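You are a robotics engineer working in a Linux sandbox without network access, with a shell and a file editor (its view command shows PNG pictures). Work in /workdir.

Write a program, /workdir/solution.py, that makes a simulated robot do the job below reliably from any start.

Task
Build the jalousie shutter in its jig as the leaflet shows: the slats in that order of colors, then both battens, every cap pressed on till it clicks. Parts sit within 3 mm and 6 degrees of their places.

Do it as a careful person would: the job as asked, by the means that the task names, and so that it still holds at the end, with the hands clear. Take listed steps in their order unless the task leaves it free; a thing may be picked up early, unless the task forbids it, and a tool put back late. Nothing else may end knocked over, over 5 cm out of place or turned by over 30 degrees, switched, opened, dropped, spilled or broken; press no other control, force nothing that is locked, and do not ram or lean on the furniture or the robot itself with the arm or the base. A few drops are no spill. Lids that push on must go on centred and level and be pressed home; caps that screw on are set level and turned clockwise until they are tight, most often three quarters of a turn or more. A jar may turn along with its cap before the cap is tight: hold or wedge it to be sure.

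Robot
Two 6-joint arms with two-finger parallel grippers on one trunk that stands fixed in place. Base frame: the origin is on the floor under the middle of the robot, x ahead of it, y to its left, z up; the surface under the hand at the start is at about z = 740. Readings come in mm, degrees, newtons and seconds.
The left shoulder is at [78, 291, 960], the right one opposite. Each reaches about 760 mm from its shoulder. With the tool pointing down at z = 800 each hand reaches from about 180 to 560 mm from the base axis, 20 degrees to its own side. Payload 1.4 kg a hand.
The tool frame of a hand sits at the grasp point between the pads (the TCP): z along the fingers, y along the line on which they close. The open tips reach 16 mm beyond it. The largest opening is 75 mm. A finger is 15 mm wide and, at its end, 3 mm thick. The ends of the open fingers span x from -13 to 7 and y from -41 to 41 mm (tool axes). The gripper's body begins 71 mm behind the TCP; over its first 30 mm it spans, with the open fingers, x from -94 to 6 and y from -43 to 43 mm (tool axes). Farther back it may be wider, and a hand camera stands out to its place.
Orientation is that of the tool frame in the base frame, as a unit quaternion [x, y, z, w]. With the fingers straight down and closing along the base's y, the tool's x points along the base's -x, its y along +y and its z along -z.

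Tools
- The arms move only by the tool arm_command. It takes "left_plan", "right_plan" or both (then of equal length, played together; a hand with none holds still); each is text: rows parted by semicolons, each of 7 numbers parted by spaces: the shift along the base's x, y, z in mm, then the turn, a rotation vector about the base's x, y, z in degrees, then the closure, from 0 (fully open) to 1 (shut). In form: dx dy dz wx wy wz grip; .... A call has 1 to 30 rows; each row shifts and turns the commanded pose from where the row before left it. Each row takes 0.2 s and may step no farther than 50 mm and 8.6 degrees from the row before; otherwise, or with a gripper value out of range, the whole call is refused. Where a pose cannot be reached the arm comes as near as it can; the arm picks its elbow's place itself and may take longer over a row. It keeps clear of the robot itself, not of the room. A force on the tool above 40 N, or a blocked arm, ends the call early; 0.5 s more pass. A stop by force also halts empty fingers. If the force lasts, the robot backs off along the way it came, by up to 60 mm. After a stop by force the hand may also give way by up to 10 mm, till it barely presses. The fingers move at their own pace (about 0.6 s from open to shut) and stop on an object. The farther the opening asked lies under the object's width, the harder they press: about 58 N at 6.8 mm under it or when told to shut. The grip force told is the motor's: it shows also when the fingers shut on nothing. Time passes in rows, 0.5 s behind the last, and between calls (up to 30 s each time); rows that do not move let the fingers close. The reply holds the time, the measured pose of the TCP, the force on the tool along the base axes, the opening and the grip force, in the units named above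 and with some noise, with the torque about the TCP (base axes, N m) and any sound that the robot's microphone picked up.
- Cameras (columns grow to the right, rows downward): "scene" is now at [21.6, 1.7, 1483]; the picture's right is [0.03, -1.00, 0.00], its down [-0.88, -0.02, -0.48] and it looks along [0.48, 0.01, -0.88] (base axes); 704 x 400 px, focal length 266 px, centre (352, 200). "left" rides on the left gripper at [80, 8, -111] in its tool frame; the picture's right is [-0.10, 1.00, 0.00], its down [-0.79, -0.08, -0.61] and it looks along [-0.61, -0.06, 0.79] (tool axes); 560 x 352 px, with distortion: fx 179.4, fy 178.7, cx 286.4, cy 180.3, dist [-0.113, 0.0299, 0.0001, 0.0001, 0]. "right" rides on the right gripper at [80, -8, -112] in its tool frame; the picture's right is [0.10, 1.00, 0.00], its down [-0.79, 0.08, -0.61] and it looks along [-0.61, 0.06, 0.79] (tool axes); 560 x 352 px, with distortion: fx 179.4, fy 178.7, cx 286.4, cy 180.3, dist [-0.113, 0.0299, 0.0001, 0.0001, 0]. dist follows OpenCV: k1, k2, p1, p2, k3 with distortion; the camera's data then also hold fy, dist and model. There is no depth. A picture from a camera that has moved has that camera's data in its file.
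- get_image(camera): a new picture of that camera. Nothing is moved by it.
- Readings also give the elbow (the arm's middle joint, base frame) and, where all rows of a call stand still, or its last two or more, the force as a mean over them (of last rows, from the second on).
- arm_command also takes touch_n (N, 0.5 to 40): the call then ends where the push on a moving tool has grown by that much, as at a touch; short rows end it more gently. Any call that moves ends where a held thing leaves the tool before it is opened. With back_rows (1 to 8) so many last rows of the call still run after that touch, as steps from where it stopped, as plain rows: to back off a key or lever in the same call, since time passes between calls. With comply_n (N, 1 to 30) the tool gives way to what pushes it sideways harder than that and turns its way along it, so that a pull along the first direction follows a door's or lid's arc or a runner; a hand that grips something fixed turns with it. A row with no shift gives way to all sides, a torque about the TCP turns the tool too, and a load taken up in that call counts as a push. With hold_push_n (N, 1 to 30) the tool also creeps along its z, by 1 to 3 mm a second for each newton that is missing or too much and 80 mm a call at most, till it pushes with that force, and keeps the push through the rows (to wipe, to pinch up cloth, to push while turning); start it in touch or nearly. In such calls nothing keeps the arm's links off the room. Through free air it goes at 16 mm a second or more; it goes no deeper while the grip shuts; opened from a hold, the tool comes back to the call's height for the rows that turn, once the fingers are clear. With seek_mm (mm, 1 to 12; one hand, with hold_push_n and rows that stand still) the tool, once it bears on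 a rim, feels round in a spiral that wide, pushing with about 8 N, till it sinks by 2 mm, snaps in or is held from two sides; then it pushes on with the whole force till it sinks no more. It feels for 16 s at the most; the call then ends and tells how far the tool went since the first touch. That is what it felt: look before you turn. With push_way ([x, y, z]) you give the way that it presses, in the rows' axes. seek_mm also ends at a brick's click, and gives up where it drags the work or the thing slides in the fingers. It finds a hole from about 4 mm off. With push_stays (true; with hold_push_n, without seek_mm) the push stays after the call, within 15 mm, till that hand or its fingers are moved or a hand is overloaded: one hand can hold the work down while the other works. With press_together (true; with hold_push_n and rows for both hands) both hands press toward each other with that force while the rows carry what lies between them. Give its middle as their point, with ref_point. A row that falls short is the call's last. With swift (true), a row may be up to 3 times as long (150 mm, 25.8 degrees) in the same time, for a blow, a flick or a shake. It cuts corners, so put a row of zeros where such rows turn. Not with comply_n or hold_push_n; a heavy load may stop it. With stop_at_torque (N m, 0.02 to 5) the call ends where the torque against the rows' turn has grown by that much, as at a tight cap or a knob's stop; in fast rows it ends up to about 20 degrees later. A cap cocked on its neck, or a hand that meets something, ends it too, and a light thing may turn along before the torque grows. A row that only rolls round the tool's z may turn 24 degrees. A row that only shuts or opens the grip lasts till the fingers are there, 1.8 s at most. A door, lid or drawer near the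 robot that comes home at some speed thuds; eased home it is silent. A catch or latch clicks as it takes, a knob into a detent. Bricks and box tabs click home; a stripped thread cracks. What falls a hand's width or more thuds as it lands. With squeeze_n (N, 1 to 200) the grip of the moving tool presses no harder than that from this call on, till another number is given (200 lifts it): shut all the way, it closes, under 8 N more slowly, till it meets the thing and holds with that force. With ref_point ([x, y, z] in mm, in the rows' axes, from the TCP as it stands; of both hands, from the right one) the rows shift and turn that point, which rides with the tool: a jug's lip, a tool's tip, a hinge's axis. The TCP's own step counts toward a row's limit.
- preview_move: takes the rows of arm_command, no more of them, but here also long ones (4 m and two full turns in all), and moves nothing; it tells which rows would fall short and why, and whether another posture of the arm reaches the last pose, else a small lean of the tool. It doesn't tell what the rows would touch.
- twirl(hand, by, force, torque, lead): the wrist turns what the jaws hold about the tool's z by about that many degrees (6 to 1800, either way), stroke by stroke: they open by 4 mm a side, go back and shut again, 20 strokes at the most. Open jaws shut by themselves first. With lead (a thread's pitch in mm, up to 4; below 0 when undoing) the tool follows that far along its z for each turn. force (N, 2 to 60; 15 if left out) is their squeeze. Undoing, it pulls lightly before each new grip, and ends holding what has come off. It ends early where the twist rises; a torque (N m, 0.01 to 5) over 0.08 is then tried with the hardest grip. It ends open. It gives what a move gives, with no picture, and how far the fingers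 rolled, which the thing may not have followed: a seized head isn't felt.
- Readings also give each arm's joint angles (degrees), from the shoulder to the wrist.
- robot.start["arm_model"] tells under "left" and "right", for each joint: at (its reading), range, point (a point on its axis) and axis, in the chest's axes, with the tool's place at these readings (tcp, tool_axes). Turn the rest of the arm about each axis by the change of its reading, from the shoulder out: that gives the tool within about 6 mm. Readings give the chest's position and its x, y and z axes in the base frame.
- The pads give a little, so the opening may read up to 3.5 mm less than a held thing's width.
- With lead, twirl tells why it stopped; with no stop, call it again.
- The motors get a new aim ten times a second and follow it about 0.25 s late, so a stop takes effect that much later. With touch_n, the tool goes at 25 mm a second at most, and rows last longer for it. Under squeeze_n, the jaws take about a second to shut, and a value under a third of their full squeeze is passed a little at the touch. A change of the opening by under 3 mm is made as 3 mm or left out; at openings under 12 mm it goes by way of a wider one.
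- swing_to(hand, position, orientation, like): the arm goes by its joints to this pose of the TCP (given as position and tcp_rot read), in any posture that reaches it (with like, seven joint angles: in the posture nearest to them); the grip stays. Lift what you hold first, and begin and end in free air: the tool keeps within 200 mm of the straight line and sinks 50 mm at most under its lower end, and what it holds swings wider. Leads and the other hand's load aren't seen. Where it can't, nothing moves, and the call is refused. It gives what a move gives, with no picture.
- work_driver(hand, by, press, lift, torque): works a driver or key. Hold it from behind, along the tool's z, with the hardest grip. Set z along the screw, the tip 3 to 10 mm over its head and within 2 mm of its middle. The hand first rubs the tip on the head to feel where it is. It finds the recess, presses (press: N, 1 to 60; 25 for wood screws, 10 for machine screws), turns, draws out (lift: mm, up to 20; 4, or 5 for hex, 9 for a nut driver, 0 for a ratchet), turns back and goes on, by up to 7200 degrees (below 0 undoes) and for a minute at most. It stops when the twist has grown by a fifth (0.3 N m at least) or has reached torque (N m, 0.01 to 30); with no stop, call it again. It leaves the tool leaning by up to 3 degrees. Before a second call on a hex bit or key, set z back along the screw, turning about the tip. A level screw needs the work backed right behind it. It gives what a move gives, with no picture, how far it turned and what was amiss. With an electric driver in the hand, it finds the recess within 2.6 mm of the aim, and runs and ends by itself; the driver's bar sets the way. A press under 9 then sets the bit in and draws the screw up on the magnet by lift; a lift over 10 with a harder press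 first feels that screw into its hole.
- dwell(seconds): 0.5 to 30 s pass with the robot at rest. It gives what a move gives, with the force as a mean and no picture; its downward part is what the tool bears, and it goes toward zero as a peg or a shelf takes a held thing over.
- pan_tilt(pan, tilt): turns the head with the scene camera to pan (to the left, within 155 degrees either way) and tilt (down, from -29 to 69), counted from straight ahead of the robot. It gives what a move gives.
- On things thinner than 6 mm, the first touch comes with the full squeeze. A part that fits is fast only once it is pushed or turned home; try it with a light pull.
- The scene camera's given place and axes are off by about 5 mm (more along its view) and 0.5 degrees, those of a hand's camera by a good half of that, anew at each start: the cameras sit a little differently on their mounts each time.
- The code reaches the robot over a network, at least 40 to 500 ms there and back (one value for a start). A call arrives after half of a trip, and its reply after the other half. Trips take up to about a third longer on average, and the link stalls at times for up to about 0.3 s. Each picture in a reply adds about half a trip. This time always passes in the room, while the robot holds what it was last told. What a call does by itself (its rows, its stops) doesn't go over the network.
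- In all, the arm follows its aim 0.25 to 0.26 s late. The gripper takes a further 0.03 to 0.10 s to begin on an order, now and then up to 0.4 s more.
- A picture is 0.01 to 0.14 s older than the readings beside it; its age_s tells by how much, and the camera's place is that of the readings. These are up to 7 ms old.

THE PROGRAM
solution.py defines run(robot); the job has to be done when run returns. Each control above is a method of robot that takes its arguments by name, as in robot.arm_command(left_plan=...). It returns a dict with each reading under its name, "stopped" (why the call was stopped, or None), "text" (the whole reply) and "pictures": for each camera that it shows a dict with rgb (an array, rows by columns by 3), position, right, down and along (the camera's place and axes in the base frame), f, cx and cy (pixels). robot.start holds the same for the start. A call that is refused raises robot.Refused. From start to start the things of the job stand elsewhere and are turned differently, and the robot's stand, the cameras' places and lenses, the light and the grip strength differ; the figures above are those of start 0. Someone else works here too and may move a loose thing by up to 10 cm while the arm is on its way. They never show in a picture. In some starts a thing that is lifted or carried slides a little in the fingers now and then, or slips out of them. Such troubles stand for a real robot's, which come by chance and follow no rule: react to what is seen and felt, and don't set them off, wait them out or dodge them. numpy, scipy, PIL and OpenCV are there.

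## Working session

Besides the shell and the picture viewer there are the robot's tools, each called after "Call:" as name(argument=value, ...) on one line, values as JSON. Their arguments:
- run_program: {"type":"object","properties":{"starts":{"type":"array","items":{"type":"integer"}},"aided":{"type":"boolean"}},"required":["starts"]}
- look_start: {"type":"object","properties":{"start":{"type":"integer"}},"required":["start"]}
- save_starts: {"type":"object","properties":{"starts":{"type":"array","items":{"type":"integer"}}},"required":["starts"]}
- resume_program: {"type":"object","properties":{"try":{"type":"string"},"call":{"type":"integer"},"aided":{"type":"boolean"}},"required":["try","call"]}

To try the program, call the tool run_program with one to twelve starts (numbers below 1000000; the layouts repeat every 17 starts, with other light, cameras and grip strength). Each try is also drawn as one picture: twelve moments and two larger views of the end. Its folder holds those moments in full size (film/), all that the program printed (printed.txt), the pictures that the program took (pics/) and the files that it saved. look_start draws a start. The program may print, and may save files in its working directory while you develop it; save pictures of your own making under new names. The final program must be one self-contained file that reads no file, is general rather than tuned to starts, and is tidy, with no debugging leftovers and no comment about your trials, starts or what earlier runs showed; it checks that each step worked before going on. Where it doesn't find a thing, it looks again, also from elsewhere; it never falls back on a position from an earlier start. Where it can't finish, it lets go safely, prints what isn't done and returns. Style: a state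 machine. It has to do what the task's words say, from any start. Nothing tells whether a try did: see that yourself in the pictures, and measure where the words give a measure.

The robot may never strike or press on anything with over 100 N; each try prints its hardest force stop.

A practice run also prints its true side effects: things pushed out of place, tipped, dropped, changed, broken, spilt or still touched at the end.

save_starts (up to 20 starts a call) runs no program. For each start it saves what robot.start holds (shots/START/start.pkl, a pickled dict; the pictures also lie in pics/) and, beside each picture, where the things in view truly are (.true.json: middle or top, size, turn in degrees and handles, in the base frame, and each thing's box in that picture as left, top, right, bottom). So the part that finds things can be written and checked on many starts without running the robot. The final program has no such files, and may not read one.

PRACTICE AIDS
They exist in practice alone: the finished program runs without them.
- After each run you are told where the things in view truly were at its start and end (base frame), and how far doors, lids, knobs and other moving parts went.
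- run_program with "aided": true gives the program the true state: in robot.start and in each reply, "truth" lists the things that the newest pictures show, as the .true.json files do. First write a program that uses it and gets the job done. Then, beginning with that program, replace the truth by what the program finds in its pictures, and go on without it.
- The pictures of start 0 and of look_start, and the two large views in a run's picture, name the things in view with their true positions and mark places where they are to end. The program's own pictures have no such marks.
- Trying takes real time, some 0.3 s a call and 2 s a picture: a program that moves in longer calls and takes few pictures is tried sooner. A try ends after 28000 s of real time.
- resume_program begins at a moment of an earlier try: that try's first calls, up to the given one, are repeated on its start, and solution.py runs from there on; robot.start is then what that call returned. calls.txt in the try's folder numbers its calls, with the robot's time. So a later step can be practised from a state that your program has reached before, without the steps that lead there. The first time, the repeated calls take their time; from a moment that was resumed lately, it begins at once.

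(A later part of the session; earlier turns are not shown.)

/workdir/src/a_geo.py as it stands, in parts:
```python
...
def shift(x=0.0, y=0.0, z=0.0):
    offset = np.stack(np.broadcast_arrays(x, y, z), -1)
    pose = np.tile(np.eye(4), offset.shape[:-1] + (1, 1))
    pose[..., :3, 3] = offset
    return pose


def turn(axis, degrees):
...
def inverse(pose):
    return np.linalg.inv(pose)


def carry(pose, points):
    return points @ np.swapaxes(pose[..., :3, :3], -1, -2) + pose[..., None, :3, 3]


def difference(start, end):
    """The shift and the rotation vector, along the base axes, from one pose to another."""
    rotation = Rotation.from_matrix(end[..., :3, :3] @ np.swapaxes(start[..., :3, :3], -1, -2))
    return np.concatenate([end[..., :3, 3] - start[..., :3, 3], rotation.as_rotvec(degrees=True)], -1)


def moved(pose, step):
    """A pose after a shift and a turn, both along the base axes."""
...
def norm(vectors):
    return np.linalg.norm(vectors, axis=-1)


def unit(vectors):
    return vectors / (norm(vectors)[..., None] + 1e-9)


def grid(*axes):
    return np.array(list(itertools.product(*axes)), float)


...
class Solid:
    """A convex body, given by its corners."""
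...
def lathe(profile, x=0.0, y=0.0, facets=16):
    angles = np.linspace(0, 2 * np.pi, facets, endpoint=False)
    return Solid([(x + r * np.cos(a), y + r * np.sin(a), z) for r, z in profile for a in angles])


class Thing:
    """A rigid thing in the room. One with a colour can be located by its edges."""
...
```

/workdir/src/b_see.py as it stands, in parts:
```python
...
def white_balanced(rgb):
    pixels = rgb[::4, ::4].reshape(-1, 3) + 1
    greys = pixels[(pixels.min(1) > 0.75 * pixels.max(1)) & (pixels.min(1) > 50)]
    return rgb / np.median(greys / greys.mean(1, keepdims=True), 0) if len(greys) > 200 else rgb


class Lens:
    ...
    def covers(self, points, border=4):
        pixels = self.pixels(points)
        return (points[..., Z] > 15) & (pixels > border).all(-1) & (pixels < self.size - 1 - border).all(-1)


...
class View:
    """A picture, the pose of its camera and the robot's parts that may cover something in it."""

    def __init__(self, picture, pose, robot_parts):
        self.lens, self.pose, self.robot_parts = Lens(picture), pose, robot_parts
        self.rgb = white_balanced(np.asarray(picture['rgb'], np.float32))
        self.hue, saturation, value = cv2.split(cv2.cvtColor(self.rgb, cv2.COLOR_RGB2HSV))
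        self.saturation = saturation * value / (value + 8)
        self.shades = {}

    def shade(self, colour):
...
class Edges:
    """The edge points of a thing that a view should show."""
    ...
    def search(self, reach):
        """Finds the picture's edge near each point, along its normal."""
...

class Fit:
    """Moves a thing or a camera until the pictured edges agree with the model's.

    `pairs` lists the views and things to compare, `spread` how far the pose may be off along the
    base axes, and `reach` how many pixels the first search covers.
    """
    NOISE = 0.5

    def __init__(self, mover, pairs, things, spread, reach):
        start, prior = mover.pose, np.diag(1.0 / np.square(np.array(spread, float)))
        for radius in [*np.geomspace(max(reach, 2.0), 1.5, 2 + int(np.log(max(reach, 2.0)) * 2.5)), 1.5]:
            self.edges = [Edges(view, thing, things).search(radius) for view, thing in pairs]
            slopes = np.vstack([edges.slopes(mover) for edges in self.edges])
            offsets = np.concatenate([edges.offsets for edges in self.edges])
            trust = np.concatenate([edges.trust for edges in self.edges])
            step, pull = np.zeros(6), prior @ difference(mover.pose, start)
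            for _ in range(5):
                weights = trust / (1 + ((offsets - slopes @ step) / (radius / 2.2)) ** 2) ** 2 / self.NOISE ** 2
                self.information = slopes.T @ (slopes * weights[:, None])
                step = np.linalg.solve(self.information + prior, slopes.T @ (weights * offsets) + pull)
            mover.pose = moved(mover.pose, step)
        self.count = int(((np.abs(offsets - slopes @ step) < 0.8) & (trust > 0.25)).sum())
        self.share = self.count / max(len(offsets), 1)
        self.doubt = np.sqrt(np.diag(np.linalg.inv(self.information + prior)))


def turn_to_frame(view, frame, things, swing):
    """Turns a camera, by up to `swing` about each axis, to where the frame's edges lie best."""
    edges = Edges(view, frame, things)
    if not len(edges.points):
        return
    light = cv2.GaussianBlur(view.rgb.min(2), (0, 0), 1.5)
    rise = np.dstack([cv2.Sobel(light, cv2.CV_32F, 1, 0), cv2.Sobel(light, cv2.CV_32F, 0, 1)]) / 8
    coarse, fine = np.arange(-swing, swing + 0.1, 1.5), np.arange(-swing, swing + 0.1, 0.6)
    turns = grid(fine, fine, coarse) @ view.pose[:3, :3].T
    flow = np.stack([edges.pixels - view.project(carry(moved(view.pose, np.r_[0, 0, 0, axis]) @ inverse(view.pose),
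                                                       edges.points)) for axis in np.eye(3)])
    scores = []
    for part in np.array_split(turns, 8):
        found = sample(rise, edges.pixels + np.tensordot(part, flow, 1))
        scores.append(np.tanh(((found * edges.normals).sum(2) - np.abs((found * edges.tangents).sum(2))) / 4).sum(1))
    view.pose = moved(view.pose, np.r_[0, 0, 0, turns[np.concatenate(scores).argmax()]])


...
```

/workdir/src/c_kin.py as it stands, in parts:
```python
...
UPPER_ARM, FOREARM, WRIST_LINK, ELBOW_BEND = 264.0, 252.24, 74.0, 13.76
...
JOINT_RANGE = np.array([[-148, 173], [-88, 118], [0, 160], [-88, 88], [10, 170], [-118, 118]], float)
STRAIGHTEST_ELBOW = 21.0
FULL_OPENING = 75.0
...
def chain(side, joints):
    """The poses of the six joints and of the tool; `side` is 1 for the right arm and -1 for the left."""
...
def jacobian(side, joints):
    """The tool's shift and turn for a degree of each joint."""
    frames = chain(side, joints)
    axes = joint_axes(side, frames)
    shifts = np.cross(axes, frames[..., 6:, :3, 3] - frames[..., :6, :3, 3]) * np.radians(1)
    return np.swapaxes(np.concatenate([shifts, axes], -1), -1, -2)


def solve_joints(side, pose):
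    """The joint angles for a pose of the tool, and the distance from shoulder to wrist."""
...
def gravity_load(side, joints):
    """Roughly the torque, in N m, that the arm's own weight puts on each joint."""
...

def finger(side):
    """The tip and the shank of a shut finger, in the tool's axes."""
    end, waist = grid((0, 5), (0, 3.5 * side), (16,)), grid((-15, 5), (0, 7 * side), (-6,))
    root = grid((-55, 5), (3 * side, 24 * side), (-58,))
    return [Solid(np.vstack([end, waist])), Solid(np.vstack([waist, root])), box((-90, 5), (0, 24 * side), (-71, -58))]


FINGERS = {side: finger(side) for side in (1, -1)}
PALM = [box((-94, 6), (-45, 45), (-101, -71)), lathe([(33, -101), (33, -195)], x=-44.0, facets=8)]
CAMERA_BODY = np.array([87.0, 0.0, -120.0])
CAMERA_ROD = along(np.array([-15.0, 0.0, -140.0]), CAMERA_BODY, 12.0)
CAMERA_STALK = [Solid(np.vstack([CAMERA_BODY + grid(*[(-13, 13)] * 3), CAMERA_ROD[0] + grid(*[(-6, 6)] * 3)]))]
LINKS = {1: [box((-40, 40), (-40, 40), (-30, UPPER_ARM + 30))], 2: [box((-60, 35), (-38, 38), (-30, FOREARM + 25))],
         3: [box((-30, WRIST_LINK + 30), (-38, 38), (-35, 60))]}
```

View /workdir/tmp/z.png

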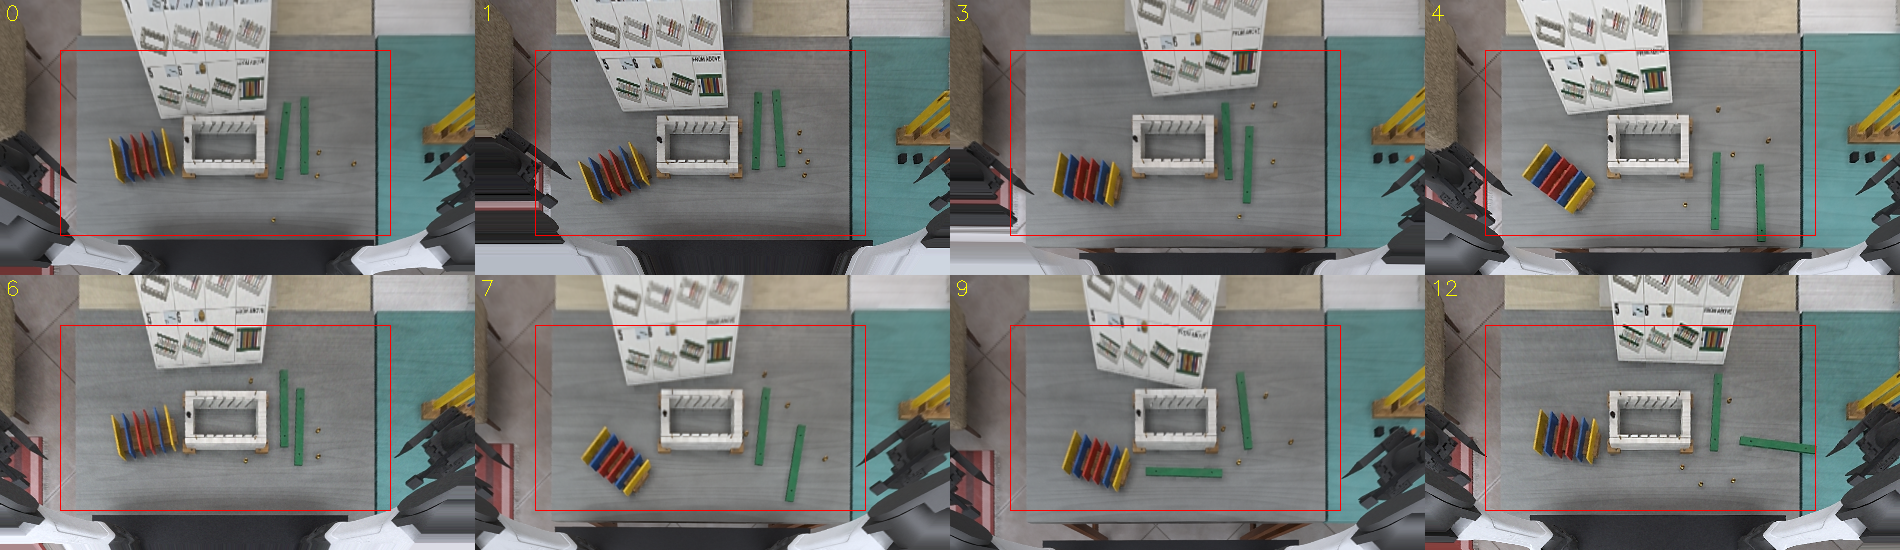

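```bash
cd /workdir && python3 - <<'EOF'
s=open('src/c_kin.py').read()
s=s[:s.index('def finger(side)')]+'''def finger(side):
    """The tip, the shank and the root of a shut finger, in the tool's axes."""
    end, waist = grid((-3, 6), (0, 3.5 * side), (16,)), grid((-20, 6), (0, 6.5 * side), (-6,))
    root = grid((-62, 6), (side, 26 * side), (-58,))
    return [Solid(np.vstack([end, waist])), Solid(np.vstack([waist, root])), box((-90, 6), (0, 26 * side), (-71, -58))]


def skin(solids, spacings, margins):
    """Rows of a point on these solids and the distance that it has to keep from things."""
    clouds = [solid.skin(spacing) for solid, spacing in zip(solids, spacings)]
    return np.vstack([np.c_[cloud, np.full(len(cloud), margin)] for cloud, margin in zip(clouds, margins)])


MOUNTS = {side: shift(80.0, -7.9 * side, -111.5) @ turn(Z, 90 - 5.6 * side) @ turn(X, -37.75) for side in (1, -1)}
FINGERS = {side: finger(side) for side in (1, -1)}
PALM = [box((-94, 6), (-45, 45), (-101, -63)), lathe([(33, -101), (33, -195)], x=-44.0, facets=8)]
CAMERA = {side: [Solid(carry(MOUNTS[side], grid((-11, 11), (-11, 11), (-22, 0)))),
                 Solid(np.vstack([centre + grid(*[(-4, 4)] * 3) for centre in ((-15, 0, -140), (84, -8 * side, -126))]))]
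          for side in (1, -1)}
LINKS = {1: box((-40, 40), (-40, 40), (-30, UPPER_ARM + 30)), 2: box((-60, 35), (-38, 38), (-30, FOREARM + 25)),
         3: box((-30, WRIST_LINK + 30), (-38, 38), (-35, 60))}
FINGER_SKIN = {side: skin(FINGERS[side], (6, 14, 30), (0.0, 1.5, 5.0)) for side in (1, -1)}
PALM_SKIN = {side: skin(PALM + CAMERA[side], (30, 35, 14, 16), (7.0, 10.0, 3.0, 4.0)) for side in (1, -1)}
LINK_SKIN = {joint: skin([solid], (55,), (10.0,)) for joint, solid in LINKS.items()}


class Jaws(Thing):
    """The outline of the wide open gripper, as the camera on it sees it."""

    def __init__(self, side):
        super().__init__([], np.eye(4), 'black')
        jaw = np.array([((6.5, 40.35, 11.6), (6.5, 42.5, -0.55), (0, -1, 0)),
                        ((6.5, 43.45, -9.3), (6.5, 50.15, -25.7), (0, -1, 0)),
                        ((-12.9, 37.15, 5.3), (-35.1, 38.35, -19.4), (0, 1, 0))])
        palm = np.array([((5.7, 9, -63.6), (5.7, 24, -63.6), (0, 0, -1)), ((5.7, -3, -71.4), (5.7, -13, -71.3), (0, 0, -1))])
        lines = np.vstack([jaw, jaw * (1, -1, 1), palm * (1, -side, 1)])
        self.marks = np.array([(point, unit(b - a), inward) for a, b, inward in lines for point in np.linspace(a, b, 10)])

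    def edges(self, eye):
        return self.marks


# ---------------------------------------------------------------- the arm's errors

class Calibration:
    """A Kalman filter for where the links truly are, given what the motors read."""
    BASE, OFFSET, SAG, PLAY, TOOL, PASSING = range(6)
    SPREAD = np.array([(10, 10, 3, 0.4, 0.6, 0.8), (1.5,) * 6, (0.001, 0.05, 0.05, 0.5, 0.5, 0.5), (0.06,) * 6,
                       (2, 2, 2, 0.6, 0.6, 0.6), (0.15, 0.06, 0.06, 0.12, 0.1, 0.1)])

    def __init__(self, side):
        self.side, self.mount = side, MOUNTS[side]
        self.state = np.zeros((6, 6))
        self.state[self.PLAY] = 0.15, 0.07, 0.03, 0.05, 0.08, 0.05
        self.covariance = np.diag(self.SPREAD.ravel() ** 2)

    def error(self, joints, sense):
        """By how much the links differ from the motors, which last turned in the given sense."""
        state = self.state
        return (state[self.OFFSET] + state[self.SAG] * gravity_load(self.side, joints)
                - state[self.PLAY] * sense + state[self.PASSING])

    def ends(self):
        """The corrections at the arm's base and at its tool."""
        middle = shift(550.0, 0.0, TABLE)
        return moved(middle, self.state[self.BASE]) @ inverse(middle), moved(np.eye(4), self.state[self.TOOL])

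    def frames(self, angles):
        base, tool = self.ends()
        frames = base @ chain(self.side, angles)
        frames[..., 6, :, :] = frames[..., 6, :, :] @ tool
        return frames

    def solve(self, poses):
        """The links' angles for poses of the tool, and how many degrees or mm these leave to the limits."""
        base, tool = self.ends()
        angles, span = solve_joints(self.side, inverse(base) @ poses @ inverse(tool))
        joints = angles - self.state[self.OFFSET]
        slack = np.minimum(joints - JOINT_RANGE[:, 0], JOINT_RANGE[:, 1] - joints).min(-1)
        return angles, np.minimum(slack, LONGEST_SPAN - span)

    def camera(self, joints, sense):
        return self.frames(joints + self.error(joints, sense))[6] @ self.mount

    def slopes(self, joints, sense):
        """How the camera's pose changes with each number of the state."""
        state, camera, columns = self.state, self.camera(joints, sense), []
        for change in np.eye(36).reshape(36, 6, 6) * 0.01:
            self.state = state + change
            columns.append(difference(camera, self.camera(joints, sense)) * 100)
        self.state = state
        return np.array(columns).T

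    def travel(self, degrees):
        """Lets the errors that pass with each move fade."""
        keep = np.ones((6, 6))
        keep[self.PASSING] = np.exp(-(degrees + degrees.mean()) / 12)
        self.state = self.state * keep
        keep = keep.ravel()
        self.covariance = self.covariance * np.outer(keep, keep) + np.diag(self.SPREAD.ravel() ** 2 * (1 - keep ** 2))

    def learn(self, joints, sense, pose, information):
        start, prior = self.state, inverse(self.covariance)
        for _ in range(2):
            slopes = self.slopes(joints, sense)
            miss = difference(self.camera(joints, sense), pose) + slopes @ (self.state - start).ravel()
            self.covariance = inverse(prior + slopes.T @ information @ slopes)
            self.state = start + (self.covariance @ slopes.T @ information @ miss).reshape(6, 6)


# ---------------------------------------------------------------- moving an arm

class Trouble(Exception):
    """A step did not work out."""


class Link:
    """The robot and its latest readings."""

    def __init__(self, robot):
        self.robot, self.readings = robot, robot.start

    def call(self, control, **arguments):
        try:
            self.readings = getattr(self.robot, control)(**arguments)
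        except self.robot.Refused as refusal:
            raise Trouble(f'{control} was refused: {refusal}') from refusal
        return self.readings

    def picture(self, camera):
        return self.robot.get_image(camera=camera)['pictures'][camera]


class Arm:
    """Leads the links along paths, making up for the joints' friction, play and softness."""
    STIFFNESS = np.radians([400.0, 400.0, 400.0, 18.0, 18.0, 18.0])

    def __init__(self, link, name):
        self.link, self.name, self.side = link, name, 1 if name == 'right' else -1
        self.calibration, self.lens = Calibration(self.side), Lens(link.readings['pictures'][name])
        self.friction, self.bias, self.sense = np.array([0.12, 0.42, 0.35, 0.8, 0.55, 0.52]), np.zeros(6), np.ones(6)
        self.opening, self.part, self.grip = FULL_OPENING, None, None
        self.restart()

    def reading(self, name):
        return np.array(self.link.readings[f'{self.name}_{name}'])

    def read_pose(self):
        pose = shift(*self.reading('position'))
        pose[:3, :3] = Rotation.from_quat(self.reading('tcp_rot')).as_matrix()
        return pose

    def restart(self):
        """Goes on from the measured pose, where the robot's own aim is not known."""
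        self.order, self.adrift = self.read_pose(), True
        self.joints = solve_joints(self.side, self.order)[0]
        self.aim = self.turning_point = self.angles()

    def take_aim(self):
        """Tells the robot its aim outright; later rows then count from a known pose."""
        quaternion = Rotation.from_matrix(self.order[:3, :3]).as_quat()
        self.link.call('swing_to', hand=self.name, position=self.order[:3, 3].tolist(), orientation=quaternion.tolist())
        self.adrift = False

    def angles(self):
        return self.joints + self.calibration.error(self.joints, self.sense)

    def tool(self):
        return self.calibration.frames(self.angles())[6]

    def hand(self, tool, opening):
        fingers = [Thing(FINGERS[side], tool @ shift(y=side * opening / 2)) for side in (1, -1)]
        return fingers + [Thing(PALM, tool), Thing(CAMERA[self.side], tool)]

    def body(self, angles=None, opening=None):
        """The arm as things: two fingers, the palm, the camera and the links."""
        frames = self.calibration.frames(self.angles() if angles is None else angles)
        return (self.hand(frames[6], self.reading('grip_width') if opening is None else opening)
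                + [Thing([solid], frames[joint]) for joint, solid in LINKS.items()])

    def skin(self, opening):
        fingers = [FINGER_SKIN[side] + (0, side * opening / 2, 0, 0) for side in (1, -1)]
        return np.vstack(fingers + [PALM_SKIN[self.side]])

    def send(self, orders, **options):
        """Plays poses in the robot's own reckoning; returns all that it replied."""
        rows, replies = [], ''
        for order in orders:
            step = difference(self.order, order)
            pieces = int(max(norm(step[:3]) / 48, norm(step[3:]) / 8.3)) + 1
            rows += [' '.join(f'{value:.4f}' for value in (*step / pieces, 1 - self.opening / FULL_OPENING))] * pieces
            self.order = order
        for first in range(0, len(rows), 30):
            reply = self.link.call('arm_command', **{f'{self.name}_plan': ';'.join(rows[first:first + 30])}, **options)
            replies += reply['text']
            if reply['stopped']:
                self.restart()
                self.carry_part()
                raise Trouble(reply['stopped'])
        self.joints = solve_joints(self.side, self.read_pose())[0]
        self.carry_part()
        return replies

    def carry_part(self):
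        if self.part:
            self.part.pose = self.tool() @ inverse(self.grip)

    def follow(self, path, rest=2, push=(0.0, 0.0, 0.0), free=True):
        """Leads the links through a path of angles, a row for each, bearing down with `push` newtons."""
        orders = []
        for angles in path:
            ahead = (angles - self.turning_point) * self.sense
            self.sense = np.where(ahead < -0.08, -self.sense, self.sense)
            self.turning_point = np.where((ahead > 0) | (ahead < -0.08), angles, self.turning_point)
            self.calibration.travel(np.abs(angles - self.aim))
            self.aim, joints = angles, angles - self.calibration.error(angles, self.sense)
            load = jacobian(self.side, angles)[:3].T @ push / np.radians(1000) / self.STIFFNESS
            order = joints + self.friction * self.sense + self.bias + load
            order[2] = max(order[2], STRAIGHTEST_ELBOW)
            orders.append(chain(self.side, order)[6])
        replies = self.send(orders + orders[-1:] * rest)
        if free:
            lag = np.clip(joints - self.joints, -1, 1)
            self.bias = self.bias + 0.45 * lag
            self.friction = np.clip(self.friction + 0.12 * lag * self.sense, 0.03, 2)
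        return replies

    def steps(self, start, goal, pace):
        """Angles that lead straight to the goal, at about `pace` mm a row."""
        tools = self.calibration.frames(np.linspace(start, goal, 6))[:, 6]
        shifts, turns = gap(tools[:-1], tools[1:])
        count = int(max(shifts.max(), turns.max() * 5.5) * 5 / pace) + 1
        return list(np.linspace(start, goal, count + 1)[1:])

    def sweep_through(self, waypoints):
        """Moves briskly through waypoints in free air and eases into the last."""
        if self.adrift:
            self.take_aim()
        path = [self.aim]
        for waypoint in waypoints:
            path += self.steps(path[-1], waypoint, 36)
        self.follow(path[1:-1] + [path[-1] + (path[-2] - path[-1]) * share for share in (0.4, 0.15, 0.05, 0)], rest=3)

    def line(self, pose, pace, **options):
        """Moves the tool on a straight line, at `pace` mm a row."""
        start = self.calibration.frames(self.aim)[6]
        step = difference(start, pose)
        count = int(max(norm(step[:3]), norm(step[3:]) * 3) / pace) + 1
        angles, slack = self.calibration.solve(np.array([moved(start, step * (k + 1) / count) for k in range(count)]))
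        if slack.min() < -1:
            raise Trouble(f'the {self.name} arm cannot follow a line')
        return self.follow(angles, **options)

    def settle(self, pose, way):
        """Comes slowly to a pose along a way, so that every joint's friction and play are taken up."""
        for _ in range(3):
            (back, goal), slack = self.calibration.solve(np.array([shift(*-8 * way) @ pose, pose]))
            if slack.min() < -1:
                raise Trouble(f'the {self.name} arm cannot reach its pose')
            lead = np.where(np.abs(goal - back) > 0.1, goal - back, 0.1 * self.sense)
            back = goal - np.sign(lead) * np.maximum(np.abs(lead), 0.35)
            self.follow(self.steps(self.aim, back, 8) + list(np.linspace(back, goal, 5)))
            miss, twist = gap(self.tool(), pose)
            if miss < 0.7 and twist < 0.3:
                return

    def set_jaws(self, opening):
        self.opening = float(np.clip(opening, 0, FULL_OPENING))
        self.send([self.order] * 4)
        return float(self.reading('grip_width'))
'''
s=s.replace("STRAIGHTEST_ELBOW = 21.0","STRAIGHTEST_ELBOW, LONGEST_SPAN = 20.0, 515.0")
open('src/c_kin.py','w').write(s)

s=open('src/b_see.py').read()
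s=s.replace('''    def __init__(self, picture, pose, robot_parts):
        self.lens, self.pose, self.robot_parts = Lens(picture), pose, robot_parts
        self.rgb = white_balanced(np.asarray(picture['rgb'], np.float32))
        self.hue, saturation, value = cv2.split(cv2.cvtColor(self.rgb, cv2.COLOR_RGB2HSV))
        self.saturation = saturation * value / (value + 8)
        self.shades = {}
''','''    def __init__(self, lens, pose, robot_parts, rgb=None):
        self.lens, self.pose, self.robot_parts, self.shades = lens, pose, robot_parts, {}
        if rgb is not None:
            self.rgb = white_balanced(np.asarray(rgb, np.float32))
            self.hue, saturation, value = cv2.split(cv2.cvtColor(self.rgb, cv2.COLOR_RGB2HSV))
            self.saturation = saturation * value / (value + 8)
''').replace('''"""A picture, the pose of its camera and the robot's parts that may cover something in it."""''','''"""A camera at a pose, the robot's parts that may be in its way, and its picture once it is taken."""''')
a=s.index('class Fit:'); b=s.index('def turn_to_frame')
s=s[:a]+'''def spread(mover, sizes, about=None):
    """The covariance of a pose that may be off by these shifts and turns, along the axes of `about`."""
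    about = shift(*mover.pose[:3, 3]) if about is None else about
    axes, slopes = about[:3, :3], np.zeros((6, 6))
    slopes[:3, :3] = slopes[3:, 3:] = axes
    slopes[:3, 3:] = np.cross(axes.T, mover.pose[:3, 3] - about[:3, 3]).T * np.radians(1)
    return slopes @ np.diag(np.square(sizes)) @ slopes.T


class Fit:
    """Moves a thing or a camera until the pictured edges agree with the model's.

    `pairs` lists the views and things to compare, `covariance` tells how far the pose may be off,
    and `reach` how many pixels the first search covers.
    """
    NOISE = 0.7

    def __init__(self, mover, pairs, things, covariance, reach):
        start, prior = mover.pose, inverse(covariance)
        for radius in [*np.geomspace(max(reach, 2.0), 1.5, 2 + int(np.log(max(reach, 2.0)) * 2.5)), 1.5]:
            self.edges = [Edges(view, thing, things).search(radius) for view, thing in pairs]
            slopes = np.vstack([edges.slopes(mover) for edges in self.edges])
            offsets = np.concatenate([edges.offsets for edges in self.edges])
            trust = np.concatenate([edges.trust for edges in self.edges])
            step, pull = np.zeros(6), prior @ difference(mover.pose, start)
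            for _ in range(5):
                weights = trust / (1 + ((offsets - slopes @ step) / (radius / 2.2)) ** 2) ** 2 / self.NOISE ** 2
                self.information = slopes.T @ (slopes * weights[:, None])
                step = np.linalg.solve(self.information + prior, slopes.T @ (weights * offsets) + pull)
            mover.pose = moved(mover.pose, step)
        self.count = int(((np.abs(offsets - slopes @ step) < 0.8) & (trust > 0.25)).sum())
        self.share = self.count / max(len(offsets), 1)
        self.covariance = inverse(self.information + prior)


def best_fit(mover, pairs, things, covariance, reach, enough, tries):
    """Fits from the given pose and, until `enough` of the edges agree, from other likely ones."""
    start, best, chance = mover.pose, None, np.random.default_rng(0)
    for attempt in range(tries):
        mover.pose = moved(start, chance.multivariate_normal(np.zeros(6), covariance) * (attempt > 0))
        fit = Fit(mover, pairs, things, covariance, reach)
        if best is None or fit.count > best[0].count:
            best = fit, mover.pose
        if best[0].share >= enough:
            break
    mover.pose = best[1]
    return best[0]


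'''+s[b:]
open('src/b_see.py','w').write(s)
EOF
```

```text
(no output)
```

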